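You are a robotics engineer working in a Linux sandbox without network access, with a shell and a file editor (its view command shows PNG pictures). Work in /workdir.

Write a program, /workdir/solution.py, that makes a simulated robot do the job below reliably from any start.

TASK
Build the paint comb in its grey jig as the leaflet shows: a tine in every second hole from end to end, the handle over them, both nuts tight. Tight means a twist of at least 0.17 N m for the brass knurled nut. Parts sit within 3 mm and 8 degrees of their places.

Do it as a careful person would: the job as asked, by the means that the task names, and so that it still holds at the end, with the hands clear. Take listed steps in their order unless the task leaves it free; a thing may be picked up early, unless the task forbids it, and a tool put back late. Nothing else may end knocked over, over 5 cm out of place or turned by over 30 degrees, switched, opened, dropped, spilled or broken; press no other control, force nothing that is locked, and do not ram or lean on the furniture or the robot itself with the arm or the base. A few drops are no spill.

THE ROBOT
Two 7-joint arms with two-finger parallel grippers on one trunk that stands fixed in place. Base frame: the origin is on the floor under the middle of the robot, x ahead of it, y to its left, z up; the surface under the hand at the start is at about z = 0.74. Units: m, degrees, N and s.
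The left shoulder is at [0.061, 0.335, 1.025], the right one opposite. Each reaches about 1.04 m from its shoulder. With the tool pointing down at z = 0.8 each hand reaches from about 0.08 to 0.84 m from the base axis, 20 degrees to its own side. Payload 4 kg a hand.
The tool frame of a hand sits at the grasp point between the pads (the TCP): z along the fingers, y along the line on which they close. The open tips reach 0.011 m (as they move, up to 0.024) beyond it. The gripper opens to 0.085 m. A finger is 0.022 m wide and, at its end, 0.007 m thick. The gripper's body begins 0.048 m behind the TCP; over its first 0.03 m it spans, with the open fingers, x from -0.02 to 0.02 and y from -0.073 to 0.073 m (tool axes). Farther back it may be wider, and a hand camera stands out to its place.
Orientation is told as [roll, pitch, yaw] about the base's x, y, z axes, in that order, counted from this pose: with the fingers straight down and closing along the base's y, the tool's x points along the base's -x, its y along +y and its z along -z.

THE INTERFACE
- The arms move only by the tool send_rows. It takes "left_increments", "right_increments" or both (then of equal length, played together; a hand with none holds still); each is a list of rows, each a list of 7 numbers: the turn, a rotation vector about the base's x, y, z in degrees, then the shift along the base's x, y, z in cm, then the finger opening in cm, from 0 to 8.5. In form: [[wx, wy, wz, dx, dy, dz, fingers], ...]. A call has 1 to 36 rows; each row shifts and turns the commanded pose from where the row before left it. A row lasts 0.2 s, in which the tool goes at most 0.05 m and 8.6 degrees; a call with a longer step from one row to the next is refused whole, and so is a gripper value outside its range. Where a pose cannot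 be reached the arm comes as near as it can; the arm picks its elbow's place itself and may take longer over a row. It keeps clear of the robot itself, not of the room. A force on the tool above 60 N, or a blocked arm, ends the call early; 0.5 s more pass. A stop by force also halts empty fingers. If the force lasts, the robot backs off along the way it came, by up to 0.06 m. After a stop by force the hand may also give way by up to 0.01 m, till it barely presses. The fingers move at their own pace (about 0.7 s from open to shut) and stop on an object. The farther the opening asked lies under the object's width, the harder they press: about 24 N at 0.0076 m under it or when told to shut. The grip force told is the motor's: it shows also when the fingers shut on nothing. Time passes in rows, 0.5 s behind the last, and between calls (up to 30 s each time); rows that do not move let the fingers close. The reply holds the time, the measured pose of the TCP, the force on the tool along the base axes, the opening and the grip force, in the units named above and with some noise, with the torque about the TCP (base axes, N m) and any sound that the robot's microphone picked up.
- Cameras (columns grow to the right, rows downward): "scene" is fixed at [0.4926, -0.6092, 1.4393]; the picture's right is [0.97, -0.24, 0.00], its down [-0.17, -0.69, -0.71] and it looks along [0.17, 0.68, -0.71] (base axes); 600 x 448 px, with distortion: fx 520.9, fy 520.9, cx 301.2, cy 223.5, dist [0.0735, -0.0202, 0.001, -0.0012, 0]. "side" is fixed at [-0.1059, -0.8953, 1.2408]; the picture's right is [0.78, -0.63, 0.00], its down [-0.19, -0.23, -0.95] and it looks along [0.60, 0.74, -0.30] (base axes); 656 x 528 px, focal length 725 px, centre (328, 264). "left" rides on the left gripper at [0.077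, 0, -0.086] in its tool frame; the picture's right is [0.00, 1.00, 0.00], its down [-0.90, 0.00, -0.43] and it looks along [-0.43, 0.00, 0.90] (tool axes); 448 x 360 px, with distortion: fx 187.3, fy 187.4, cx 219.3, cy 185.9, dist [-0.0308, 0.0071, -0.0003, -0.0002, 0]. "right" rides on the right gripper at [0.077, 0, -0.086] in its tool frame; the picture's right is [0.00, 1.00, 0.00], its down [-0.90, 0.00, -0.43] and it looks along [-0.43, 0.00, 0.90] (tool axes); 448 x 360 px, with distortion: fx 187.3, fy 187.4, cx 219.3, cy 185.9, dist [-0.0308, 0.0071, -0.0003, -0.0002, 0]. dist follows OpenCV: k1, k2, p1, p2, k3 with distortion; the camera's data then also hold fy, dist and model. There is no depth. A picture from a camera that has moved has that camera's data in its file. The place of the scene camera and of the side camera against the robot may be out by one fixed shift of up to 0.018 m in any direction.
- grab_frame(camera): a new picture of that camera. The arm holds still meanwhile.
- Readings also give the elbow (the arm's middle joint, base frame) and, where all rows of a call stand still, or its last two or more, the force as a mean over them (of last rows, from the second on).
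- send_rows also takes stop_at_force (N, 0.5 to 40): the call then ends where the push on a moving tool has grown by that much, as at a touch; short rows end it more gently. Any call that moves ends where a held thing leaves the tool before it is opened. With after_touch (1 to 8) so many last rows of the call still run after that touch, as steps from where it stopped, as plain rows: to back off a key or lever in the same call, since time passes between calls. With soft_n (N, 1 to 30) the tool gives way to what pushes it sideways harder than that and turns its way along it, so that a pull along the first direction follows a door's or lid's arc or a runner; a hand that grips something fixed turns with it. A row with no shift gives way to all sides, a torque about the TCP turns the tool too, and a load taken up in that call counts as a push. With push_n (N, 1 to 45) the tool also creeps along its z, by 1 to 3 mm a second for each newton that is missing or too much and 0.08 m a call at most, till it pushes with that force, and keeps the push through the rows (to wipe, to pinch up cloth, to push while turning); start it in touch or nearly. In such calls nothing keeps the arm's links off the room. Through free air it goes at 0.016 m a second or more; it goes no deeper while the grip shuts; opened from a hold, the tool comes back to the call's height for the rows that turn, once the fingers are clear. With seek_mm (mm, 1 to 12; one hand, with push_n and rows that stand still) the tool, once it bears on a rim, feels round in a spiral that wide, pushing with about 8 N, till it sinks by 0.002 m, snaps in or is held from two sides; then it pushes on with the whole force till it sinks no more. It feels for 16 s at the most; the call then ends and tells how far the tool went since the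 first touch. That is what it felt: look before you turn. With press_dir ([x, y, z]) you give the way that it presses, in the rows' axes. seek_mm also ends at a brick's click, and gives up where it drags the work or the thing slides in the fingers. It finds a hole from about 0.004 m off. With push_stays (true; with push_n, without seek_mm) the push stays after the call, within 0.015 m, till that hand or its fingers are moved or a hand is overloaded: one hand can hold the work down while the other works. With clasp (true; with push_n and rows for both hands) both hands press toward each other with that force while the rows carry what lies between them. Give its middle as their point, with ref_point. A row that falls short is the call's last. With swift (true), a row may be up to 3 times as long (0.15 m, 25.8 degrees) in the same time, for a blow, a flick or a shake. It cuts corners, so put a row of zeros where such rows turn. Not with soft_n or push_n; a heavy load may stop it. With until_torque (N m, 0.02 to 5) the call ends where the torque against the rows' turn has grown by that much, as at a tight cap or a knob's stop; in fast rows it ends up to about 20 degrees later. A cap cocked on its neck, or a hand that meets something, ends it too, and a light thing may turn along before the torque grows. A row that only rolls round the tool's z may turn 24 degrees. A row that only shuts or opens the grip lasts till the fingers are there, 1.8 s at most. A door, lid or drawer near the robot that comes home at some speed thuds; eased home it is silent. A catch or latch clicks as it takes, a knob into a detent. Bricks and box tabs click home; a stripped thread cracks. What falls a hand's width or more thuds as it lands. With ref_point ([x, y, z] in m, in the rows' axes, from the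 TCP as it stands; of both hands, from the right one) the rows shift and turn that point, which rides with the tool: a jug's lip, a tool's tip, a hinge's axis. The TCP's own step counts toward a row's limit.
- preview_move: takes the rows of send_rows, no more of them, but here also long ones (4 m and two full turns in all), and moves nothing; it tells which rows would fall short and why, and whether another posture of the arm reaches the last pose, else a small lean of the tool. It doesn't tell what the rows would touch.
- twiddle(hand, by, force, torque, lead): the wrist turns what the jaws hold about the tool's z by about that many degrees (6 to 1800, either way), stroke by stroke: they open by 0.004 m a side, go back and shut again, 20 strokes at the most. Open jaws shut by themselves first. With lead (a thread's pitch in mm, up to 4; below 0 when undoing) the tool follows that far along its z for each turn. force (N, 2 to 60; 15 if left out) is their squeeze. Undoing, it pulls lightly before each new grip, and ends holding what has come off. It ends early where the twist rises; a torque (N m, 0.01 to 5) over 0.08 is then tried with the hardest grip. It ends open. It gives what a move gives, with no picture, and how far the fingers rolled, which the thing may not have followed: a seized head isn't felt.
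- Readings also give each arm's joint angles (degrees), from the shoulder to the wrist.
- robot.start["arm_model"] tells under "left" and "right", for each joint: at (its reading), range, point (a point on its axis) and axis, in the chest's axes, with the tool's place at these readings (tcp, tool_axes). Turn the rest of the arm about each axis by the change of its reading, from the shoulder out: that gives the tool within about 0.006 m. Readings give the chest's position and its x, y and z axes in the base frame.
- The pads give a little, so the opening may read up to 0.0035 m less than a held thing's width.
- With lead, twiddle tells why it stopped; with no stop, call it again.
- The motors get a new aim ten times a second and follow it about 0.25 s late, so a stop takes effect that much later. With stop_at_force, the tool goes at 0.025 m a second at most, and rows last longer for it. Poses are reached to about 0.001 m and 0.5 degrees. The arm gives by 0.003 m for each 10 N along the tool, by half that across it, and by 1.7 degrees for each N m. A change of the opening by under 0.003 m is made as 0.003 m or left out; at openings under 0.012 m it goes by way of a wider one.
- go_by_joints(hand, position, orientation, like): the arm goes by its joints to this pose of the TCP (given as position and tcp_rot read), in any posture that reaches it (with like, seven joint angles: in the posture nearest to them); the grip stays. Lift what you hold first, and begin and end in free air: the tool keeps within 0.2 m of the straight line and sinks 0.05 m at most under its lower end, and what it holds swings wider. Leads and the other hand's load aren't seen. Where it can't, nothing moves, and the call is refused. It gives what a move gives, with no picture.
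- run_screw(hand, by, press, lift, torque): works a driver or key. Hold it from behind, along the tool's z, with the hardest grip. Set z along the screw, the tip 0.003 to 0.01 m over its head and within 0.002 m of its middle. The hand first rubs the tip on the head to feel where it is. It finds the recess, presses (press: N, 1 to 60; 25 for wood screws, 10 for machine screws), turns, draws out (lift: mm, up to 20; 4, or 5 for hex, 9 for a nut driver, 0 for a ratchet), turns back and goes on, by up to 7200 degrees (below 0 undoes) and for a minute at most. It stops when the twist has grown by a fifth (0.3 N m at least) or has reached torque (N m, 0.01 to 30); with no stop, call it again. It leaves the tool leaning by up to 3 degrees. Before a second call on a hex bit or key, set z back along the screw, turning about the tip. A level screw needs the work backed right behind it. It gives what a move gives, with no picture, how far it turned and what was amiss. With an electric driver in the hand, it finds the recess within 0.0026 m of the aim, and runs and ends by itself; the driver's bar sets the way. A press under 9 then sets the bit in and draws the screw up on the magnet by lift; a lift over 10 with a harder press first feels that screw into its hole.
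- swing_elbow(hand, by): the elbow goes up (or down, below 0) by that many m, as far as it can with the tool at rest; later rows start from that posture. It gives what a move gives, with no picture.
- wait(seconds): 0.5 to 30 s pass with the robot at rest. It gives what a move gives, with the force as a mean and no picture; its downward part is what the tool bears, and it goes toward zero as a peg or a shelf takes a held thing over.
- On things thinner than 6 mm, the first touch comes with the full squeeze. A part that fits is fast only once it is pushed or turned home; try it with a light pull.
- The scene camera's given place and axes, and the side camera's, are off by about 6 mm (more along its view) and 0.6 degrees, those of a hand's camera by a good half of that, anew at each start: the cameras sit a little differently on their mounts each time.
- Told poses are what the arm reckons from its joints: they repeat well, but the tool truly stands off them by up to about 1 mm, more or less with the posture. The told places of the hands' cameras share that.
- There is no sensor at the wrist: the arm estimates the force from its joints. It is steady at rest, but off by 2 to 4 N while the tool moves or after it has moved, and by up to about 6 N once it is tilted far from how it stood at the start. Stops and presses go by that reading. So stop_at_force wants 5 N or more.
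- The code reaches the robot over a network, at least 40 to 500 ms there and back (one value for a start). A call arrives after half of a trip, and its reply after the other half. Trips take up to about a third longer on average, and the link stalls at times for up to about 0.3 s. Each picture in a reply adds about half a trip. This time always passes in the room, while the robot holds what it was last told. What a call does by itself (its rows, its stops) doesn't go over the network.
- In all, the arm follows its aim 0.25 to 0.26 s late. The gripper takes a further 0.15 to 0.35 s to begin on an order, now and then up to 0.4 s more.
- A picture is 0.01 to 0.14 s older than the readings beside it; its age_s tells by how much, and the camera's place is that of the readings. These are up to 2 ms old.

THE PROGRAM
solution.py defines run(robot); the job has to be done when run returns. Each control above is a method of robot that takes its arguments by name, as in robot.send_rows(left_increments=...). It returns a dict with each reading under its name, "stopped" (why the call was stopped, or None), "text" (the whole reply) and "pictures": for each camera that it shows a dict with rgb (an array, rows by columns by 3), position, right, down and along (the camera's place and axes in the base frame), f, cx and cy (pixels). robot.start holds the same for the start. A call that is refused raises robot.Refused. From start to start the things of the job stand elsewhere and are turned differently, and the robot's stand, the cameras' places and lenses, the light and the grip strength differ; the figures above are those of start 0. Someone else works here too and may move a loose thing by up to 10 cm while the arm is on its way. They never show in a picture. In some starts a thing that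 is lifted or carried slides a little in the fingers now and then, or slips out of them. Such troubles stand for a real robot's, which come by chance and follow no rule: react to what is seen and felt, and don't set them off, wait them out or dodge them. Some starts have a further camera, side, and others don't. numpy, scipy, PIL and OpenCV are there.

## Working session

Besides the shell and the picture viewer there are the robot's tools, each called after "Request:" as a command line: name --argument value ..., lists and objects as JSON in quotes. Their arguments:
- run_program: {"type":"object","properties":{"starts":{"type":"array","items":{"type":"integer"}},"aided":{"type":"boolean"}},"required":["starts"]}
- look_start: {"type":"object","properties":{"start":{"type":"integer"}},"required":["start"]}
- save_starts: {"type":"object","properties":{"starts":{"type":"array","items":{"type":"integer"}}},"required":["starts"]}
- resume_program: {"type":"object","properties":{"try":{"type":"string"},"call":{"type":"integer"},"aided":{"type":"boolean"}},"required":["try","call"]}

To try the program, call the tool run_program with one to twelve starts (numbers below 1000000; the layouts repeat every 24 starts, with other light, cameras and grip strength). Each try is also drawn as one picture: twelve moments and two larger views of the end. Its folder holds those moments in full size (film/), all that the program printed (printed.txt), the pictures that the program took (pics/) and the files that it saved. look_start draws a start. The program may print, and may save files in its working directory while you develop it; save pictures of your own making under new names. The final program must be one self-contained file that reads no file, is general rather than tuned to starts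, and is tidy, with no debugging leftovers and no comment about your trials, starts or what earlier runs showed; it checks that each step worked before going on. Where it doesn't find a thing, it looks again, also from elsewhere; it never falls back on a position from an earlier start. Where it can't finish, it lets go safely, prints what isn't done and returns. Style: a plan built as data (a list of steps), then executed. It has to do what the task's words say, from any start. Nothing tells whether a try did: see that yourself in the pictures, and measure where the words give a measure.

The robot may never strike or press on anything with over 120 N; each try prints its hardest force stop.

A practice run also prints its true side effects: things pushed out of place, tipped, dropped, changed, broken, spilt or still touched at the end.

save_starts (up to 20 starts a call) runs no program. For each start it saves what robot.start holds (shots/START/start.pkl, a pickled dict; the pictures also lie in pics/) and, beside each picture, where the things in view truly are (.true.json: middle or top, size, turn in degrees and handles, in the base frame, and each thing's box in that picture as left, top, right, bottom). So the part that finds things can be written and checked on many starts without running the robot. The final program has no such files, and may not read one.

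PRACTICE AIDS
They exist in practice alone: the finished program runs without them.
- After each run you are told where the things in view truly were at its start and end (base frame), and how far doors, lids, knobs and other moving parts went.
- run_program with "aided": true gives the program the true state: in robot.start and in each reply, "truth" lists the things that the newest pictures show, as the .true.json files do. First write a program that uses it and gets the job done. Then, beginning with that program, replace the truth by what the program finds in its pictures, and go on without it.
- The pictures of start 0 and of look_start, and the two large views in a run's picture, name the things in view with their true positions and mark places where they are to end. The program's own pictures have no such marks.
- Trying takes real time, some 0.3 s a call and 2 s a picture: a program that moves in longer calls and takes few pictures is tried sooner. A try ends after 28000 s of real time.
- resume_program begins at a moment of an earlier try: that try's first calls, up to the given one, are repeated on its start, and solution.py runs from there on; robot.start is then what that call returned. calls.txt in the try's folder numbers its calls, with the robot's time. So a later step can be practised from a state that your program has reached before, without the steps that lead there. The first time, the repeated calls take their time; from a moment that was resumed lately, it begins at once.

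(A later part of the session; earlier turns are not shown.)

```bash
cd /workdir && cat src/c_hand.py src/d_plan.py
```

```text
# ------------------------------------------------------------------ moving

class Setback(Exception):
    """Something went wrong that another attempt may put right."""


class Slip(Setback):
    def __init__(self, model, pose):
        super().__init__(f"the {model.name} slipped out of the fingers")
        self.model, self.pose = model, pose


class Hand:
    """One arm. Its aim is the commanded x, y, z, yaw, lean and roll, with the yaw not wrapped."""

    REACH = 0.718             # from the shoulder to the wrist
    WRIST = 0.3095            # from the wrist to the TCP
    POSTURE = [0, 30, 0, 90, 0, 70, 0]
    GRID = np.array([0.001, 0.001, 0.001, 0.5, 0.5, 0.5])

    def __init__(self, robot, side):
        self.robot, self.side, self.reading = robot, side, robot.start
        self.outwards = 1 if side == "left" else -1
        self.shoulder = np.array([0.061, 0.335 * self.outwards, 1.025])
        roll_axis = robot.start["arm_model"][side]["axis"][-1][2]
        self.winding = -np.sign(roll_axis * self.read("joint angles")[-1])
        self.opening = 0.085
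        self.mount = np.eye(4)
        self.load = self.held = None          # the model in the fingers, and its pose in the hand's frame
        self.width = 0.0                      # at which the fingers last stopped
        self.asked = []                       # steep poses, and whether the arm can take them up
        self.aim = np.zeros(6)
        self.resync()

    def read(self, name):
        return self.reading[f"{self.side}_{name}"]

    @property
    def pose(self):
        roll, pitch, yaw = self.read("tcp_rot")
        return frame(self.read("position"), yaw, -pitch, roll)

    @property
    def aimed(self):
        return frame(self.aim[:3], *self.aim[3:])

    @property
    def is_wound_up(self):
        """Whether the shoulder or the wrist has swung through to its other side, where the joints soon run out."""
        joints = self.read("joint angles")
        return min(joints[1], joints[5]) < 0 or max(abs(joints[0]), abs(joints[4])) > 95

    def look(self):
        picture = self.robot.grab_frame(camera=self.side)["pictures"][self.side]
        return View(picture, self.pose, self.read("grip_width"), self.mount)

    def examine(self):
        """Measures whether the load has slid in the fingers. Returns the view, with the load left out."""
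        view = self.look()
        if self.load:
            before = self.pose @ self.held
            freedom = leeway(0, 0.5, 4) if self.load.is_round else leeway(5, 0.7, 3, 0, 4, 0.7)
            pose, score = recheck(view, self.load, before, freedom)
            trace("held", self.load.name, brief(inverse(before) @ pose), round(score, 2), "abs", brief(inverse(self.pose) @ pose)) #DBG
            view.items.append((self.load, pose, "%.2f" % score)) #DBG
            seen = inverse(self.pose) @ pose
            if score > 0.35 and (pose[2, 3] < before[2, 3] - 0.002 or not self.load.is_round):
                self.held = seen
            elif score > 0.7:
                self.held = shift(y=(seen - self.held)[1, 3]) @ self.held
            view.hide(self.load.placed(self.pose @ self.held))
        return view

    # What the arm can do

    def free_yaw(self, position):
        """The yaw at which the wrist has as much room to roll one way as the other."""
        return bearing(position[:2] - self.shoulder[:2]) + 180 * self.winding

    def twist(self, pose):
        return wrap(bearing(pose[:2, 0]) - self.free_yaw(pose[:3, 3]) + 10 * self.winding) - 10 * self.winding

    def shortfall(self, pose, spare=0.0):
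        """The level shift that would bring a pose within reach, with so much to spare."""
        arm = pose[:3, 3] + self.WRIST * pose[:3, 2] - self.shoulder
        level = hypot(*arm[:2])
        excess = max(level + spare - max(self.REACH ** 2 - arm[2] ** 2, 0) ** 0.5, 0)
        return arm * (1, 1, 0) * -excess / level

    def is_cramped(self, pose):
        """Whether the wrist is too near the trunk or a shoulder, at a pose or as the hand backs off from it."""
        wrists = apply(pose, [(0, 0, self.WRIST), (0, 0, self.WRIST + 0.1)])
        own, other = (np.linalg.norm(wrists - self.shoulder * (1, side, 1), axis=1).min() for side in (1, -1))
        return wrists[:, 0].min() < 0.15 or own < 0.26 or other < 0.20

    def reaches(self, pose):
        return not self.shortfall(pose).any() and abs(self.twist(pose)) < 152 and not self.is_cramped(pose)

    def nearest(self, pose):
        return shift(*self.shortfall(pose)) @ pose

    def manages(self, pose):
        """Asks the robot whether the arm can go from here to a pose, unless it has asked about one much like it."""
        for other, answer in self.asked:
            if apart(pose, other) < 0.03 and turn_between(pose, other) < (3 if answer else 12):
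                return answer
        way = [self.nearest(frame(point[:3], *point[3:])) for point in np.linspace(self.aim, self.aim_for(pose), 17)]
        rows = [self.row(before, after) for before, after in zip(way, way[1:])]
        text = self.robot.preview_move(**{f"{self.side}_increments": rows})["text"]
        trace("preview", self.side, brief(pose), text[:230]) #DBG
        self.asked.append((pose, "fall short" not in text))
        return self.asked[-1][1]

    # Rows and calls

    def resync(self, slack=0.0):
        """Takes over those parts of the measured pose that are off by more than slack steps of the grid.

        Returns the largest of these errors.
        """
        error = np.r_[self.pose[:3, 3], angles(self.pose)] - self.aim
        error[3] = wrap(error[3])
        if abs(error[3]) > 20:              # a turn was cut short, perhaps by more than half a round
            error[3] = self.aim_for(self.pose)[3] - self.aim[3]
        steps = np.round(error / self.GRID) * (abs(error / self.GRID) > slack)
        self.aim = self.aim + steps * self.GRID
        return abs(steps).max()

    def aim_for(self, pose):
        aim = np.r_[pose[:3, 3], self.free_yaw(pose[:3, 3]) + self.twist(pose), angles(pose)[1:]]
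        return np.round(aim / self.GRID) * self.GRID

    def row(self, before, after, share=1.0):
        turn = Rotation.from_matrix(after[:3, :3] @ before[:3, :3].T).as_rotvec(degrees=True)
        return (share * np.r_[turn, 100 * (after - before)[:3, 3]]).tolist() + [100 * float(self.opening)]

    def rows_to(self, pose, pace=0.04, keep_in_reach=False):
        goal = self.aim_for(pose)
        change = goal - self.aim
        distance = np.linalg.norm(change[:3])
        only_rolls = distance < 0.003 and not goal[4:].any() and not self.aim[4:].any()
        most_turn = 20 if only_rolls else 8.4
        count = int(np.ceil(max(distance / pace, np.linalg.norm(change[3:]) / most_turn) - 1e-6))
        way = [frame(point[:3], *point[3:]) for point in np.linspace(self.aim, goal, count + 1)]
        if keep_in_reach:
            way[1:-1] = [self.nearest(point) for point in way[1:-1]]
        rows = []
        for before, after in zip(way, way[1:]):
            parts = 1 + int(max(turn_between(before, after) / (most_turn + 0.1),
                                np.linalg.norm((after - before)[:3, 3]) / 0.049))
            rows += [self.row(before, after, 1 / parts)] * parts
        self.aim = goal
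        return rows

    def still(self, count=1):
        return [[0.0] * 6 + [100 * float(self.opening)]] * count

    def send(self, rows, **options):
        """Plays rows. Returns whether they were stopped."""
        for first in range(0, len(rows), 36):
            self.reading = self.robot.send_rows(**{f"{self.side}_increments": rows[first:first + 36]}, **options)
            trace_call(self, len(rows[first:first + 36]), options) #DBG
            stopped = self.reading["stopped"]
            if stopped:
                self.resync()
            empty = self.read("grip_width") < (self.width + self.opening) / 2 or "left the" in (stopped or "")
            if self.load and empty:
                model, self.load = self.load, None
                raise Slip(model, self.pose @ self.held)
            if stopped:
                return True
        return False

    def run(self, rows):
        if self.send(rows):
            raise Setback(f"the {self.side} arm was stopped: {self.reading['stopped']}")

    # Motions

    def move(self, pose, pace=0.04):
        """A straight move through free air that comes to rest on the pose."""
        for _ in range(3):
            self.run(self.rows_to(pose, pace) + self.still(2))
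            error = self.resync(np.array([0.75, 0.75, 1.5, 1.5, 1.3, 1.3]))
            if not error:
                return
        if error > 3:
            raise Setback(f"the {self.side} arm fell short")

    def hang(self, pose):
        """How far the gripper and its load reach under the TCP."""
        solids = self.load.placed(pose @ self.held) if self.load else []
        return pose[2, 3] - min([underside(pose, self.opening)] + [lowest([solid]) for solid in solids])

    def travel(self, pose, opening=None, over=0.90):
        """Goes to a pose, or as near as it reaches, with the gripper and its load passing over a height."""
        way = [self.aimed, pose, pose]
        if apart(self.aimed, pose) > 0.02 or turn_between(self.aimed, pose) > 20:
            if not self.load and underside(self.aimed, self.opening) < TABLE + POCKET_FLOOR:
                self.back_off(0.06)         # the fingers may be under something
            cruise = over + max(self.hang(self.aimed), self.hang(pose))
            way[:2] = [raised(end, max(cruise - end[2, 3], 0)) for end in (self.aimed, pose)]
        rows = []
        for point in way:
            rows += self.rows_to(self.nearest(point), keep_in_reach=True)
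            self.opening = self.opening if opening is None else opening
        self.run(rows + self.still(2))
        self.resync(2.0)

    def feel(self, pose, pace=0.002, force=6):
        """Moves down to a pose unless something is in the way. Returns the height left."""
        for _ in range(4):
            before = self.pose[2, 3]
            stopped = self.send(self.rows_to(pose, pace), stop_at_force=force)
            if not stopped or before - self.pose[2, 3] < 0.001:
                break
        return self.pose[2, 3] - pose[2, 3]

    def rise(self, height, pace=0.015):
        self.run(self.rows_to(raised(self.aimed, height), pace))

    def back_off(self, distance):
        self.run(self.rows_to(self.nearest(self.aimed @ shift(z=distance)), 0.015))

    def shut_on(self, grip):
        """Shuts the fingers. Returns whether they stopped at the grip's width."""
        self.opening = max(grip.width - 0.010, 0.0)
        self.run(self.still())
        self.width = self.read("grip_width")
        return -0.003 < self.width - grip.width < 0.005

    def release(self, play=0.008):
        self.load = None
        self.opening = min(self.width + play, 0.085)
        self.run(self.still())

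    def lookouts(self):
        """Poses from which the camera overlooks the table."""
        for x, y in ((0.59, 0.36), (0.56, 0.10), (0.56, 0.62), (0.42, 0.25)) if self.side == "left" else \
                ((0.58, -0.15), (0.54, 0.08), (0.58, -0.36), (0.42, -0.10)):
            position = np.array([x, y, 1.05])
            yield frame(position, self.free_yaw(position) - 155 * self.winding)

    def circle(self, around, stations):
        """Views of a place. A station is the wrist's twist, how far the TCP is ahead, its height and its lean."""
        if self.twist(self.aimed) * self.winding > 0:
            stations = stations[::-1]
        views = []
        for twist, ahead, height, lean in stations:
            place = frame((*around[:2, 3], height), self.free_yaw(around[:3, 3]) + twist * self.winding)
            self.travel(place @ frame((ahead, 0, 0), lean=lean), 0.085, 0.87)
            views.append(self.look())
        return views

    def park(self):
        """Takes the hand away from the table, and the arm back into its usual posture."""
        position = np.array([0.41, 0.48 * self.outwards, 1.02])
        pose = frame(position, self.free_yaw(position) + np.clip(self.twist(self.pose), -120, 120))
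        if apart(self.pose, pose) > 0.01:
            self.travel(pose)
        if apart(self.pose, pose) > 0.05:   # the arm is caught near the trunk, so it first moves away from that
            self.travel(shift(0.15, 0.05 * self.outwards, 0.02) @ self.aimed)
            self.travel(pose)
        if self.is_wound_up or apart(self.pose, pose) > 0.05:
            with suppress(self.robot.Refused):
                self.reading = self.robot.go_by_joints(hand=self.side, position=position.tolist(), like=self.POSTURE,
                                                       orientation=[0, 0, float(angles(pose)[0])])
                trace("unwound", self.side, self.read("joint angles"), self.reading["text"][:200]) #DBG
                self.aim = self.aim_for(pose)
                self.asked.clear()
        if apart(self.pose, pose) > 0.05:
            raise Setback(f"the {self.side} arm did not get out of the way")


# ------------------------------------------------------------------ choosing grips

PLAY = 0.014                  # how much wider than a thing the fingers come down on it
STEEPEST = 71                 # tilt of a hand
UNTURNED = 200                # the cost of laying a thing down as it hangs
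FINGERTIPS = Grip((0, 0, 0), 1, 0.0, 0.0001)


def probes(step_x, step_y, count):
    """Offsets on a grid, the nearest first; those along x count as nearer."""
    grid = sorted(product(range(-5, 6), range(-3, 4)), key=lambda k: k[0] ** 2 + 3 * k[1] ** 2)
    return [shift(i * step_x, j * step_y) for i, j in grid[:count]]


@dataclass(frozen=True)
class Fitting:
    """How a part goes into its seat."""
    entry: float              # how far it is lowered past the rim
    fall: float               # how far it falls from there when it is let go
    slack: float              # by how much the lowering may stop short
    spots: list               # where it is tried, counted from the seat


FITTINGS = {BAR: Fitting(POCKET_DEPTH, 0, 0.0035, probes(0.002, 0.0013, 15)),
            TINE: Fitting(SHAFT - 0.012, 0.012, 0.024, probes(0.0014, 0.0013, 33)),
            HANDLE: Fitting(STUD_HEIGHT, 0, 0.005, probes(0.002, 0.0013, 15)),
            NUT: Fitting(0.0035, 0.0025, 0.002, probes(0.0015, 0.0015, 24))}


@dataclass
class Hold:
    """A way to take a thing."""
    cost: float
    hand: Hand
    grip: Grip
    opening: float
    pose: np.ndarray          # of the hand


def steepness(pose):
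    return tilt(pose) / 2 + (tilt(pose) / 15) ** 2


def holds(hand, model, thing):
    """The ways to take a thing as it lies. A round one may be taken askew; it then turns in the fingers."""
    for grip in model.grips:
        across = model.is_round and grip.axis == 1
        if across:
            lines = [frame(yaw=bearing(thing[:2, 2]) + turn)[:3, 1] for turn in range(0, 360, 15)]
        elif model.is_round:
            lines = [frame(yaw=bearing(thing[:2, 2]) + turn)[:3, 1] for turn in (90, 270) if abs(thing[2, 2]) < 0.4]
        else:
            lines = [sign * thing[:3, grip.axis] for sign in (1, -1)]
        for line in lines:
            skew = abs(line @ thing[:3, 2]) * across
            if skew < 0.8 and abs(line[2]) < 0.75:
                base = frame(apply(thing, grip.centre), bearing(line) - 90, 0, degrees(asin(line[2])))
                cost = grip.cost + (30 + 100 * skew) * (skew > 0.1)
                for lean in range(-70, 66, 5):
                    pose = base @ grasp(grip, lean)
                    for play in (PLAY, PLAY / 2, PLAY * 2)[:3 if skew > 0.1 else 2]:
                        yield Hold(cost + steepness(pose) + max(lean, 0) / 2 + 500 * abs(play - PLAY), hand, grip,
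                                   round(grip.width + play, 3), pose)


def in_hand(model, thing, hand_pose):
    """A thing's pose in a hand's frame; a round thing is counted as spun till its y or x is along the hand's y or z."""
    held = inverse(hand_pose) @ thing
    spin = bearing(held[1, :2]) - 90 if abs(held[1, 2]) < 0.1 else bearing(held[2, :2])
    return held @ frame(yaw=spin) if model.is_round else held


def stance(hand, pose, opening, rise, points):
    """The cost of having a hand at a pose, and rising from there, among these points of things."""
    if tilt(pose) > STEEPEST or not (hand.reaches(pose) and hand.reaches(raised(pose, rise))):
        return np.inf
    room = 1000 * clearance(pose, opening, points)
    strain = 1000 * np.linalg.norm(hand.shortfall(raised(pose, rise), spare=0.008))
    return (hand.twist(pose) / 50) ** 2 + 0.25 * (10 - room) ** 2 + 0.3 * strain ** 2 if room > 1 else np.inf


def seatings(model, seat, held):
    """The poses, with their costs, in which a thing that is held so can be let go in its seat."""
    if abs(held[1, 2]) > 0.1:
        return []
    turns = range(0, 360, 15 if model.is_round else 180)
    poses = [raised(seat, FITTINGS[model].fall) @ frame(yaw=turn) for turn in turns]
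    return [(steepness(pose @ inverse(held)), pose) for pose in poses if tilt(pose @ inverse(held)) < 52]


def restings(model, held, opening, work, points):
    """The poses, with their costs, in which a thing that is held so can be let go on the table near the robot.

    A tine is laid across the robot's front. Other things are stood upright, or tipped so that they fall upright;
    one that is upside down is first turned onto its side.
    """
    if model is TINE:
        attitudes = [(0, frame(lean=sign * LYING_TILT)) for sign in (1, -1)]
    elif model is NUT:
        attitudes = [(abs(tip), frame(lean=tip)) for tip in (*range(-30, 31, 5), -95, 95)]
    else:
        attitudes = [(abs(tip), frame(roll=tip)) for tip in (*range(-40, 41, 5), -125, 125)]
    choices = []
    for cost, attitude in attitudes + [(UNTURNED, shift(*-held[:3, 3]) @ held)]:
        hand_pose = attitude @ inverse(held)
        bottom = lowest(model.placed(attitude))
        drop = max(bottom - underside(hand_pose, opening), 0)
        if tilt(hand_pose) < STEEPEST:
            middle = apply(attitude, filling(model).mean(0))
            cost += 3000 * drop + steepness(hand_pose) / 2
            choices.append((cost, shift(*-middle[:2], drop - bottom) @ attitude))
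    plan, goals = cKDTree(points[points[:, 2] > BOARD, :2]), []
    for (cost, pose), yaw in product(sorted(choices, key=lambda choice: choice[0])[:2],
                                     range(90, 450, 180 if model is TINE else 45)):
        pose = frame(yaw=yaw) @ pose
        footprint = apply(pose, filling(model))[:, :2]
        for aside in (0, -0.07, 0.07, -0.14, 0.14):
            spot = np.array([max(0.40, NEAR_EDGE - footprint[:, 0].min()), work[1, 3] + aside])
            room = 1000 * plan.query(footprint + spot, distance_upper_bound=0.06)[0].min()
            if room > 10:
                goals.append((cost + 50 * abs(aside) + 0.01 * max(60 - room, 0) ** 2, shift(*spot, TABLE) @ pose))
    return goals


def escapes(model, thing, work, points):
    """Level shifts that take a thing away from the others, the least crowded way first."""
    body = apply(thing, filling(model))
    others = cKDTree(points[points[:, 2] > body[:, 2].min() + 0.002])

    def crowding(way):
        distances = others.query(body + np.linspace(0.2, 1, 5)[:, None, None] * way, distance_upper_bound=0.05)[0]
        return np.exp(-distances / 0.008).mean(1).max() + 0.1 * np.exp(-distances[-1] / 0.02).mean()

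    ways = [length * frame(yaw=yaw)[:3, 0] for length in (0.04, 0.07) for yaw in range(0, 360, 20)]
    least, most = NEAR_EDGE - body[:, 0].min(), max(work[0, 3] + BEHIND_JIG - body[:, 0].max(), 0)
    return sorted((way for way in ways if least < way[0] < most), key=crowding)


def touches(hands, model, thing, points):
    """Hands and the poses, the best first, in which their shut fingertips rest on the top of a thing."""
    body = apply(thing, filling(model))
    top = body[body[:, 2] > body[:, 2].max() - 0.0025]
    inner = top[np.argsort(np.linalg.norm(top - body.mean(0), axis=1))[:max(len(top) // 4, 5)]]
    spot = np.r_[inner.mean(0)[:2], body[:, 2].max()]
    poses = [frame(spot, yaw) @ grasp(FINGERTIPS, lean) for yaw in range(0, 360, 15) for lean in range(-70, 31, 10)]
    options = [(steepness(pose) + stance(hand, pose, 0.0, 0.02, points), hand, pose)
               for hand, pose in product(hands, poses)]
    return [(hand, pose) for cost, hand, pose in sorted(options, key=lambda option: option[0]) if cost < np.inf]
```

```bash
cd /workdir && head -c 29000 src/e_job.py
```

```text
# ------------------------------------------------------------------ the job

JIG_SEAT = shift(z=-POCKET_FLOOR)
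TIGHT = (0.21, 0.18)          # N m: the twist that a nut has to stand at first, and if the fingers keep sliding on it
STROKES = ((0, 280), (-8, 120), (-12, 120), (-16, 120), (-20, 120), (-25, 100), (-30, 80))   # a hand's lean and sweep
CALIBRATING = ((-125, 0, 0.90, 20), (-45, 0.07, 0.93, -20), (35, 0, 0.89, 0), (110, 0.05, 0.94, 0))
SURVEYING = tuple((twist, -0.075, 0.89, 0) for twist in (-135, -45, 45, 135))


def aligned(pose, like):
    """The same lie of a thing that looks alike from both ends, with the heading nearer to another pose's."""
    return pose if pose[:3, 0] @ like[:3, 0] >= 0 else pose @ frame(yaw=180)


def agrees(one, other, distance, turn):
    return apart(one, other) < distance and turn_between(one, other) < turn


def in_seat(model, pose, seat):
    off = inverse(seat) @ aligned(pose, seat)
    ends = np.zeros((1, 3)) if model.is_round else np.outer(STUD_PLACES, (1, 0, 0))
    aside = 0.006 if model is NUT else 0.0035
    return np.all(abs(apply(off, ends) - ends) < (aside, aside, 0.0035)) and tilt(off) < 10


class Job:
    """Knows where the things are. The work is the bar's seat in the jig; all other seats are counted from it."""

    def __init__(self, robot):
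        self.robot = robot
        self.hands = {side: Hand(robot, side) for side in ("left", "right")}
        self.hand = None          # the hand that is out over the table
        self.work = None
        self.fitted = []          # models and their seats
        self.loose = {model: [] for model in (BAR, HANDLE, RACK, TINE, NUT)}
        self.lost = {}            # for a model, a place that wants a close look
        self.boards = np.zeros((1, 3))   # points of the boards, which hinder a grip on what has fallen beside them
        self.failed = []          # poses of a hand at which a grip came to nothing, since the last part went in

    def use(self, hand):
        """Takes the other hand out of the way."""
        if hand is not self.hand:
            next(other for other in self.hands.values() if other is not hand).park()
            self.hand = hand
        return hand

    def things(self, but=()):
        things = [(model, pose) for model, poses in self.loose.items() for pose in poses
                  if not any(pose is other for other in but)]
        if self.work is not None:
            things += [(model, self.work @ seat) for model, seat in [(JIG, JIG_SEAT)] + self.fitted]
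        return things

    def points(self, but=()):
        return np.vstack([apply(pose, filling(model)) for model, pose in self.things(but)] + [self.boards])

    def skyline(self):
        """A height at which a load passes over everything."""
        return self.points()[:, 2].max() + 0.015

    def forget(self, model, thing):
        self.loose[model] = [pose for pose in self.loose[model] if pose is not thing]

    def note_fitted(self, model, seat):
        self.fitted.append((model, seat))
        self.failed.clear()

    def recover(self, trouble):
        for hand in self.hands.values():
            hand.resync()
        if isinstance(trouble, Slip):
            self.lost[trouble.model] = trouble.pose

    def unwind(self):
        for hand in self.hands.values():
            if hand.is_wound_up:
                hand.park()

    # Finding the loose things

    def calibrate(self, hand, model, things):
        """Finds how a camera sits on its hand, from four views of these things. Returns the views, if they agree."""
        middle = frame(np.mean([pose[:3, 3] for pose in things], axis=0))
        views = hand.circle(middle, CALIBRATING)
        things, sightings = find(views[0], model, middle, 0.2) or things, []
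        marks = [(0, 0, model.plan[2])] if model.is_round else np.linspace(model.holes[0], model.holes[-1], 3)
        for view, (number, thing) in product(views, enumerate(things)):
            pose, score = refit(view, model, thing, 1.4 * model.freedom)
            view.items.append((model, pose, "%.2f" % score)) #DBG
            if score > 0.45:
                sightings.append((view, number, view.project(apply(pose, marks))))
        if len({view for view, _, _ in sightings}) < len(views):
            trace("sightings", len(sightings)) #DBG
            return None
        mount, things, miss = adjust_mount(things, leeway(20, 20, 10, 0, 2, 5), marks, sightings)
        level = min(model.levels, key=lambda level: abs(level - things[0][2, 3]))
        if all(abs(thing[2, 3] - level) < 0.004 and tilt(thing) < 1 for thing in things):
            things = [frame((*thing[:2, 3], level), angles(thing)[0]) for thing in things]
            mount, _, miss = adjust_mount(things, leeway(20, 20, 0.5, 0, 0.2, 5), marks, sightings)
        trace("mount", hand.side, brief(mount), round(miss, 2), len(sightings), model.name, brief(things[0])) #DBG
        if miss > 0.7:
            return None
        hand.mount = mount
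        for view in views:
            view.remount(mount)
        return views

    def take_stock(self, views, model, place):
        """Brings what is known of one kind of thing round a place up to date. Returns whether none is missing."""
        before, wanted = self.loose[model], model.count - sum(other is model for other, _ in self.fitted)
        others = cKDTree(self.points(before))
        fits = []
        for pose, score in locate(views, model, place, 0.22, self.things(before)):
            if model is NUT and apart(pose, place) < 0.03 and pose[:3, 2] @ place[:3, 2] < 0:
                pose = pose @ OTHER_FACE    # its faces look alike, so it is taken to lie as it was let go
            if lowest(model.placed(pose)) < BOARD + 0.008 or others.query(apply(pose, filling(model)))[0].min() < 0.01:
                fits.append((pose, score - 0.08 * sum(apart(pose, missed) < 0.03 for missed in self.failed)))
        outer = [pose for pose in before if apart(pose, place) > 0.12]
        unmoved = [pose for pose in outer if any(apart(pose, other) < 0.01 for other, _ in fits)]
        fits = [(pose, score) for pose, score in fits if all(apart(pose, other) > 0.01 for other in unmoved)]
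        unseen = [pose for pose in outer if not any(pose is other for other in unmoved)]
        self.loose[model] = (unmoved + distinct(model, fits) + unseen)[:wanted]
        complete = len(self.loose[model]) == wanted
        vague = [pose for pose, score in fits if score > (model.least_score if complete else 0.35)
                 and apart(pose, place) > 0.07 and (score < 0.75 or tilt(pose) > 5)]
        if vague:
            self.lost[model] = min(vague, key=lambda pose: apart(pose, place))
        racked = [pose[:3, 3] for pose in self.loose[TINE] if abs(pose[2, 3] - TINE.levels[0]) < 0.004]
        if len(racked) == TINE.count:
            self.loose[RACK] = [frame((*np.mean(racked, 0)[:2], BOARD), bearing(longest_direction(racked)))]
        trace("stock", model.name, [brief(pose) for pose in self.loose[model]], "vague" * len(vague)) #DBG
        return complete

    def search(self, model):
        """Looks from four sides where a thing was lost, and then at other places till none is missing."""
        start = self.lost.get(model, self.work)
        places = sorted((frame((x, y, TABLE)) for x in (0.45, 0.69) for y in (-0.27, 0, 0.27, 0.54)),
                        key=lambda place: -apart(place, start))
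        for _ in range(10):
            if model not in self.lost and not places:
                break
            place = self.lost[model] if model in self.lost else places.pop()
            hand = min(self.hands.values(),
                       key=lambda hand: apart(place, frame(hand.shoulder)) - 0.08 * (hand is self.hand))
            views = self.use(hand).circle(place, SURVEYING)
            self.lost.pop(model, None)
            self.boards = np.unique(np.vstack([self.boards, board_points(views, place)]), axis=0)
            if self.take_stock(views, model, place) and model not in self.lost:
                break
        if not self.loose[model]:
            self.failed.clear()
            raise Setback(f"no {model.name} was found")

    # Finding the work

    def long_parts(self):
        """The jig and the topmost long part in it, with their seats."""
        return [(JIG, JIG_SEAT)] + [part for part in self.fitted if not part[0].is_round][-1:]

    def fit_work(self, view, guess, freedom, coming=()):
        """Fits the work as a whole and then by its top. Returns its pose, a score and whether the top was seen well."""
        solids = [solid for model, seat in (*self.fitted, *coming) for solid in model.placed(guess @ seat)]
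        sights = []
        for model, seat in self.long_parts():
            top = model.placed(guess @ seat)[0][:, 2].max()
            above = [solid for solid in solids if not (model is HANDLE and np.ptp(solid, axis=0).max() > 0.05)]
            sights.append((view.without(above, top + 0.002), model.moved(seat)))
        pose, score = fit(sights, guess, freedom)
        finer, agreement = fit(sights[-1:], pose, leeway(1, 1, 0, 0, 0, 0.5))
        view.items += [(model, finer @ seat, "%.2f/%.2f" % (score, agreement)) for model, seat in self.long_parts()] #DBG
        if score > 0.35: trace("work", brief(finer), round(score, 2), round(agreement, 2), brief(inverse(guess) @ finer)) #DBG
        return (finer, score, True) if agreement > 0.5 else (pose, score, False)

    def spot_work(self, view, around, radius, coming):
        """Looks for the work within a radius of a pose. Returns whether it was seen."""
        guesses = [] if self.work is None else [self.work]
        for model, seat in self.long_parts():
            for pose in candidates(view, model, TABLE + POCKET_FLOOR + seat[2, 3], around[:2, 3], radius):
                outwards = frame(yaw=bearing(pose[:3, 3] - self.hands["left"].shoulder))
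                guess = aligned(pose, outwards if self.work is None else self.work) @ inverse(seat)
                guesses.append(self.fit_work(view, guess, JIG.freedom, coming)[0])
        fits = [self.fit_work(view, guess, JIG.freedom, coming) for guess in guesses if guess[0, 3] > NEAR_EDGE]
        pose, score, _ = max(fits, key=lambda entry: entry[1], default=(None, 0, False))
        if score > JIG.least_score:
            self.work = pose
        return score > JIG.least_score

    def scan_for_work(self, coming):
        """Looks from above, and then from one place after another, till the work is seen."""
        hand = self.hand
        ways = [(hand, pose) for pose in hand.lookouts()]
        ways.insert(0, (hand, frame((hand.aim[0] - 0.05, hand.aim[1], 1.0), angles(ways[0][1])[0])))
        if not hand.load:
            ways += [(other, pose) for other in self.hands.values() if other is not hand for pose in other.lookouts()]
        for hand, pose in ways:
            self.use(hand).travel(pose, None if hand.load else 0.085)
            if self.spot_work(hand.examine(), hand.pose, 0.4, coming):
                return
        raise Setback("the jig was not found")

    def across_work(self, hand):
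        """A pose from which the camera sees the work from end to end, also past a long load."""
        poses = [frame((*self.work[:2, 3], 0.95), angles(self.work)[0] + turn) @ shift(0.05) for turn in (-90, 90)]
        return min((pose for pose in poses if abs(hand.twist(pose)) < 150),
                   key=lambda pose: abs(hand.twist(pose) - hand.twist(hand.pose))
                   + 3000 * np.linalg.norm(hand.shortfall(pose)))

    def find_work(self, coming=()):
        """Finds the work afresh, till a view across it shows it where it was last seen."""
        hand = self.hand
        for _ in range(4):
            before = self.work
            if before is not None:
                self.use(hand).travel(self.across_work(hand))
                if self.spot_work(hand.examine(), before, 0.13, coming):
                    if agrees(self.work, before, 0.03, 15):
                        return
                    continue
            self.scan_for_work(coming)
        raise Setback("the jig was not seen to stand still")

    def visit_work(self, hand, viewpoint, coming=()):
        """Brings the hand to a viewpoint, which depends on the work, and measures the work from there.

        Where the fingers hide too much of it, a view across it that shows it in the same place will do.
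        """
        confirmed = False
        for _ in range(3):
            self.use(hand).travel(viewpoint(), over=self.skyline() if hand.load else 0.87)
            view = hand.examine()
            pose, score, exact = self.fit_work(view, self.work, leeway(3, 3, 0, 0, 0, 1), coming)
            if score > 0.4 and agrees(pose, self.work, 0.006 if exact else 0.009, 2.5):
                if exact and self.fitted:   # from so near, the bare jig shows only one of its ends
                    self.work = pose
                return view
            if confirmed:
                return view
            before = self.work
            self.find_work(coming)
            confirmed = agrees(self.work, before, 0.004, 2)
        raise Setback("the jig is not where it was seen")

    # Planning

    def manages(self, hand, pose):
        _, lean, roll = angles(pose)
        return -37 < lean < 15 and abs(roll) < 15 or self.use(hand).manages(pose)

    def ending(self, hand, model, held, width, seat, points, limit=np.inf):
        """The cost and the pose of the best way to let go of a load in a seat or, with no seat, on the table."""
        opening = round(width + PLAY, 3)
        if seat is None:
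            goals, rise = restings(model, held, opening, self.work, points), 0.03
        else:
            goals, rise = seatings(model, self.work @ seat, held), FITTINGS[model].entry + 0.01
        goals = [(cost + stance(hand, pose @ inverse(held), opening, rise, points), pose)
                 for cost, pose in goals if cost < limit]
        return next(((cost, pose) for cost, pose in sorted(goals, key=lambda goal: goal[0])
                     if cost < limit and self.manages(hand, pose @ inverse(held))), (np.inf, None))

    def plan(self, model, thing, seat):
        """The best hold on a thing with which it can be brought to a seat or, with no seat, to the table."""
        options = [hold for hand in self.hands.values() for hold in holds(hand, model, thing)]
        for hold in options:
            failures = sum(agrees(hold.pose, pose, 0.03, 30) for pose in self.failed)
            hold.cost += 4 * (hold.hand is not self.hand) + (30 * failures if failures < 3 else np.inf)
        there, floor = self.points([thing]), min(lowest(model.placed(thing)), BOARD + 0.003)
        here = np.vstack([there, apply(thing, filling(model))])
        best, least, limit, endings = None, np.inf, np.inf, {}
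        for hold in sorted(options, key=lambda hold: hold.cost):
            if hold.cost >= limit:
                break
            held = in_hand(model, thing, hold.pose)
            key = hold.hand, tuple(held.round(3).ravel())
            if endings.get(key) == np.inf or underside(hold.pose, hold.opening) < floor + 0.001:
                continue
            cost = hold.cost + stance(hold.hand, hold.pose, hold.opening, FITTINGS[model].entry + 0.02, here)
            if cost < limit:
                if key not in endings:
                    endings[key], _ = self.ending(hold.hand, model, held, hold.grip.width, seat, there,
                                                  least - hold.cost)
                if cost + endings[key] < least and self.manages(hold.hand, hold.pose):
                    best, least = hold, cost + endings[key]
                    limit = min(limit, cost + 10 if seat is None and endings[key] < UNTURNED else least)
        trace("plan", model.name, brief(thing), "relay" * (seat is None), round(least, 1), best and (best.hand.side, brief(best.pose), best.grip.centre)) #DBG
        return best

    def plan_drag(self, model, thing):
        """A hand, its pose on a thing and a shift that brings it to where it can be gripped, or else nearer."""
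        def passes(hand, pose, way):
            path = (shift(*share * way) @ pose for share in (0.25, 0.5, 0.75, 1))
            return all(stance(hand, step, 0.0, 0.02, points) < np.inf for step in path) and self.manages(hand, pose)

        points = self.points()
        options = touches(self.hands.values(), model, thing, points)
        drags = []
        for way in escapes(model, thing, self.work, points)[:16]:
            touch = next((touch for touch in options if passes(*touch, way)), None)
            if touch and self.plan(model, shift(*way) @ thing, None):
                return *touch, way
            drags.append(touch and way[0] < -0.02 and (*touch, way))
        if any(drags[:8]):
            return next(drag for drag in drags if drag)
        raise Setback(f"no hand can get at the {model.name}")

    # Handling

    def drag(self, model, thing):
        """Presses the shut fingertips on a thing that cannot be gripped and draws it towards the open."""
        self.forget(model, thing)
        self.lost[model] = thing
        hand, pose, way = self.plan_drag(model, thing)
        trace("drag", model.name, brief(thing), hand.side, brief(pose), np.round(way * 1000)) #DBG
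        self.use(hand).travel(raised(pose, 0.005) @ shift(z=0.06), 0.0)
        hand.feel(raised(pose, 0.005), 0.004)
        if 0.001 < hand.feel(raised(pose, -0.008)) < 0.012:
            hand.resync()
            hand.rise(-0.002)
            hand.send(hand.rows_to(shift(*way) @ hand.aimed, 0.004), stop_at_force=15)
            self.lost[model] = shift(*way / 2) @ thing
        hand.rise(0.006)
        hand.back_off(0.05)
        raise Setback(f"the {model.name} had to be drawn into the open")

    def pick(self, model, thing, hold, trusted):
        """Comes down on a thing, grips and lifts it. One that is not trusted to lie there must be seen first."""
        def sighted(reach, turn):
            view = hand.look().without(others, above=apply(thing, model.middle)[2] + 0.015)
            freedom = leeway(reach, reach, 0) if model.is_round else leeway(reach, reach, reach / 4, 0, 0, turn)
            seen, score = recheck(view, model, pose @ held, freedom)
            trace("sighted", model.name, brief(seen), round(score, 2), "off", brief(inverse(pose) @ seen @ inverse(held))) #DBG
            view.items.append((model, seen, "%.2f" % score)) #DBG
            return seen @ inverse(held) if score > 0.45 and agrees(seen, pose @ held, 0.002 * reach, 3 * turn) else None

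        hand, pose, held = self.use(hold.hand), hold.pose, in_hand(model, thing, hold.pose)
        self.forget(model, thing)
        self.lost[model] = thing
        others = [solid for other, place in self.things() for solid in other.placed(place)]
        hand.travel(pose @ shift(z=max(0.045, 0.87 - pose[2, 3])), hold.opening)
        seen = sighted(4, 1.5)
        if seen is None and not trusted:
            raise Setback(f"the {model.name} is not where it was seen")
        pose = pose if seen is None else seen
        self.failed.append(pose)            # till the fingers have shut on the thing
        hand.move(hand.nearest(pose @ shift(z=0.035)))
        hand.feel(pose, 0.004)
        seen = sighted(2, 0.7)
        pose = pose if seen is None else seen
        off = abs((inverse(hand.pose) @ pose)[:3, 3])
        there = np.all(off < (0.007, 0.004, 0.006))
        if there and np.any(off[:2] > (0.0015, 0.001)):
            hand.move(pose)
        if not (there and hand.shut_on(hold.grip)):
            hand.opening = hold.opening
            hand.run(hand.still())
            hand.back_off(0.05)
            raise Setback(f"the fingers did not shut on the {model.name}")
        del self.lost[model], self.failed[-1]
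        off = inverse(hand.pose) @ pose
        hand.load, hand.held = model, frame(off[:3, 3] * (1, 0, 1), lean=angles(off)[1]) @ held
        self.lift(hand)

    def lift(self, hand):
        """Takes the load up; one that lies under the bar is first drawn out from there."""
        load = apply(inverse(self.work) @ hand.pose @ hand.held, filling(hand.load))
        if self.fitted and load[:, 2].max() < 0.005 and np.all(abs(load[:, :2]) < (0.11, 0.02), axis=1).any():
            side = np.sign((inverse(self.work) @ hand.pose @ shift(z=0.05))[1, 3])
            hand.rise(0.008)
            hand.feel(hand.nearest(shift(*(0.075 * side * self.work[:3, 1])) @ hand.aimed), 0.005, force=10)
        upright = tilt(hand.pose @ hand.held) < 20 and hand.load is TINE
        hand.rise(SHAFT + 0.008 if upright else 0.035, 0.012)

    def put_down(self, hand):
        """Lays the load on a free part of the table in front of the robot."""
        model = hand.load
        rest = self.ending(hand, model, hand.held, hand.width, None, self.points())[1]
        if rest is None:
            rest = hand.pose @ hand.held
            rest = raised(rest, TABLE - lowest(model.placed(rest)))
        else:
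            hand.travel(raised(rest @ inverse(hand.held), 0.025), over=self.skyline())
        trace("rest", brief(rest), brief(rest @ inverse(hand.held))) #DBG
        hand.feel(raised(rest @ inverse(hand.held), -0.001), 0.003)
        self.lost[model] = hand.pose @ hand.held @ shift(*model.middle)
        hand.rise(0.001)
        hand.release()
        if abs(hand.aim[5]) > 35:           # drawn back on the level, the upper finger tips the thing the right way
            hand.feel(shift(*0.03 * hand.pose[:2, 2]) @ hand.aimed, 0.004)
        hand.back_off(0.05)

    def sight_stud(self, view, seat):
        """Sets the work right by the stud that a nut is to go on."""
        guess = raised(self.work @ seat, -THREAD_LENGTH)
        stud, score = refit(view, STUD, guess, STUD.freedom)
        trace("stud", brief(stud), round(score, 2), brief(inverse(guess) @ stud)) #DBG
        view.items.append((STUD, stud, "%.2f" % score)) #DBG
        if score > STUD.least_score:
            self.work = shift(*(stud - guess)[:3, 3]) @ self.work

    def insert(self, hand, seat):
        """Lowers the load into its seat, trying one spot after another, and lets go of it there."""
        def goal(spot=np.eye(4)):
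            return self.work @ ending @ spot @ inverse(hand.held)

        def viewpoint():
            nonlocal ending
            pose = self.ending(hand, model, hand.held, hand.width, seat, self.points())[1]
            if pose is None:
                self.put_down(hand)
                raise Setback(f"the {model.name} has to be gripped anew")
            ending = inverse(self.work) @ pose
            if model.is_round:
                return raised(goal(shift(0.022 if model is NUT else 0)), fitting.entry + 0.014)
            return min((raised(goal(shift(y=aside)), fitting.entry + 0.03) for aside in (-0.04, 0.04)),
                       key=lambda pose: apart(pose, frame(hand.shoulder)))

        model, fitting, ending = hand.load, FITTINGS[hand.load], None
        for attempt, spot in enumerate(fitting.spots):
            if attempt % (len(fitting.spots) // 3 if model.is_round else 3) == 0:
                view = self.visit_work(hand, viewpoint)
                if model is NUT:
                    self.sight_stud(view, seat)
                elif not model.is_round:
                    hand.move(raised(goal(spot), fitting.entry + 0.008))
                    hand.examine()
            hand.move(raised(goal(spot), fitting.entry + (0.007 if attempt == 0 else 0.004)))
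            trace("aim", model.name, attempt, "off", brief(inverse(self.work @ ending) @ hand.pose @ hand.held)) #DBG
            left = self.sink(hand, goal(spot), fitting)
            trace("sunk", model.name, round(left * 1000, 1)) #DBG
            if left < -0.0038:
                break
            if left < fitting.slack:
                hand.resync()
                hand.rise(0.001)
                hand.release()
                hand.rise(0.03)
                return
            if model is TINE and abs(left - fitting.entry) < 0.008:
                hand.held = inverse(hand.pose) @ raised(hand.pose @ hand.held, fitting.entry - left)
            hand.rise(max(fitting.entry - left, 0) + 0.004, 0.005)
        hand.rise(fitting.entry + 0.01, 0.005)
        self.put_down(hand)
        self.find_work()
        raise Setback(f"the {model.name} did not go into its seat")

    @staticmethod
    def sink(hand, goal, fitting):
        """Lowers the load as far as it goes. Returns the height by which the hand stays above its goal."""
        def left():
            return hand.pose[2, 3] - goal[2, 3]

        if hand.feel(raised(goal, max(fitting.entry - 0.005, 0)), 0.0015) > 0.002:
            return left()
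        if fitting.entry > 0.02:
            hand.feel(goal if fitting.fall else raised(goal, 0.004), 0.004, force=8)
        if not fitting.fall:
            hand.feel(raised(goal, -0.008), force=8)
        return left()

    def sits(self, hand, model, seat):
        """Whether pictures show a part in its seat."""
        def viewpoint():
            if model.is_round:
                return frame((*(self.work @ seat)[:2, 3], 0.90), *hand.aim[3:5])
            return self.across_work(hand)

        views = [self.visit_work(hand, viewpoint, [(model, seat)])]
        goal, freedom = self.work @ seat, leeway(3, 3, 0)
        if model is not TINE:
            views += hand.circle(goal, SURVEYING[1::2])
            freedom = leeway(3, 3, 4) if model.is_round else leeway(4, 3, 4, 0, 1.5, 1)
        studs = BAR.placed(self.work)[1:] if model is HANDLE else []
        pose, score = fit([(view.without(studs), model) for view in views], goal, freedom)
        trace("sits", model.name, brief(inverse(goal) @ pose), round(score, 2)) #DBG
        for view in views: view.items.append((model, pose, "%.2f" % score)) #DBG
        return score > model.least_score and in_seat(model, pose, goal)

    # The steps

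    def look_over(self, side, models):
        """Checks a camera on the first of these kinds of thing that serves, and notes where they all are."""
        hand = self.use(self.hands[side])
        for lookout in hand.lookouts():
            hand.travel(lookout, 0.085)
            view = hand.look()
            for gauge in models:
                things = find(view, gauge, lookout, 0.3)
                views = things and self.calibrate(hand, gauge, things)
                if views:
                    for model in models:
                        if not self.take_stock(views, model, frame(np.mean([pose[:3, 3] for pose in things], axis=0))):
                            for pose in find(view, model, lookout, 0.45):
                                if all(apart(pose, other) > 0.03 for other in self.loose[model]):
                                    self.lost.setdefault(model, pose)
                    return
        raise Setback("nothing was seen to stand still")

    def fit_part(self, model, seat):
        if not self.hand.load:
            trusted = model in self.lost or not self.loose[model]
            if trusted:
                self.search(model)
            thing = min(self.loose[model], key=lambda pose: apart(pose, self.work @ seat))
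            if in_seat(model, thing, self.work @ seat):
                self.forget(model, thing)
                self.note_fitted(model, seat)
                return
            if model is NUT and in_seat(model, thing, raised(self.work @ seat, -THREAD_LENGTH)):
                thing[:] = thing @ OTHER_FACE   # it slid down the stud, as its thread takes from one face only
            lies_true = not model.is_round or tilt(thing) < 1 or model is TINE and on_clear_table(thing)
            direct = self.plan(model, thing, seat) if lies_true else None
            hold = direct or self.plan(model, thing, None)
            if hold is None:
                self.drag(model, thing)
            self.pick(model, thing, hold, trusted)
            if not direct:
                self.put_down(hold.hand)
                raise Setback(f"the {model.name} was laid down for a better grip")
        self.insert(self.hand, seat)
        self.lost[model] = self.work @ seat
        if not self.sits(self.hand, model, seat):
            raise Setback(f"the {model.name} is not seen in its seat")
        del self.lost[model]
        self.note_fitted(model, seat)

    def tighten(self, seat):
        """Runs a nut down its stud, stroke by stroke, till it stands a twist."""
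        def on_nut(yaw):
            return frame(axis + grip.centre, yaw) @ grasp(grip, lean)

        def arc(first, last, drop):
            count = int(np.ceil(abs(last - first) / (8 if lean else 20)))
            return sum((hand.rows_to(raised(on_nut(first + (last - first) * k / count), -drop * k / count))
                        for k in range(1, count + 1)), [])

        def viewpoint():
            nonlocal axis, mi
```

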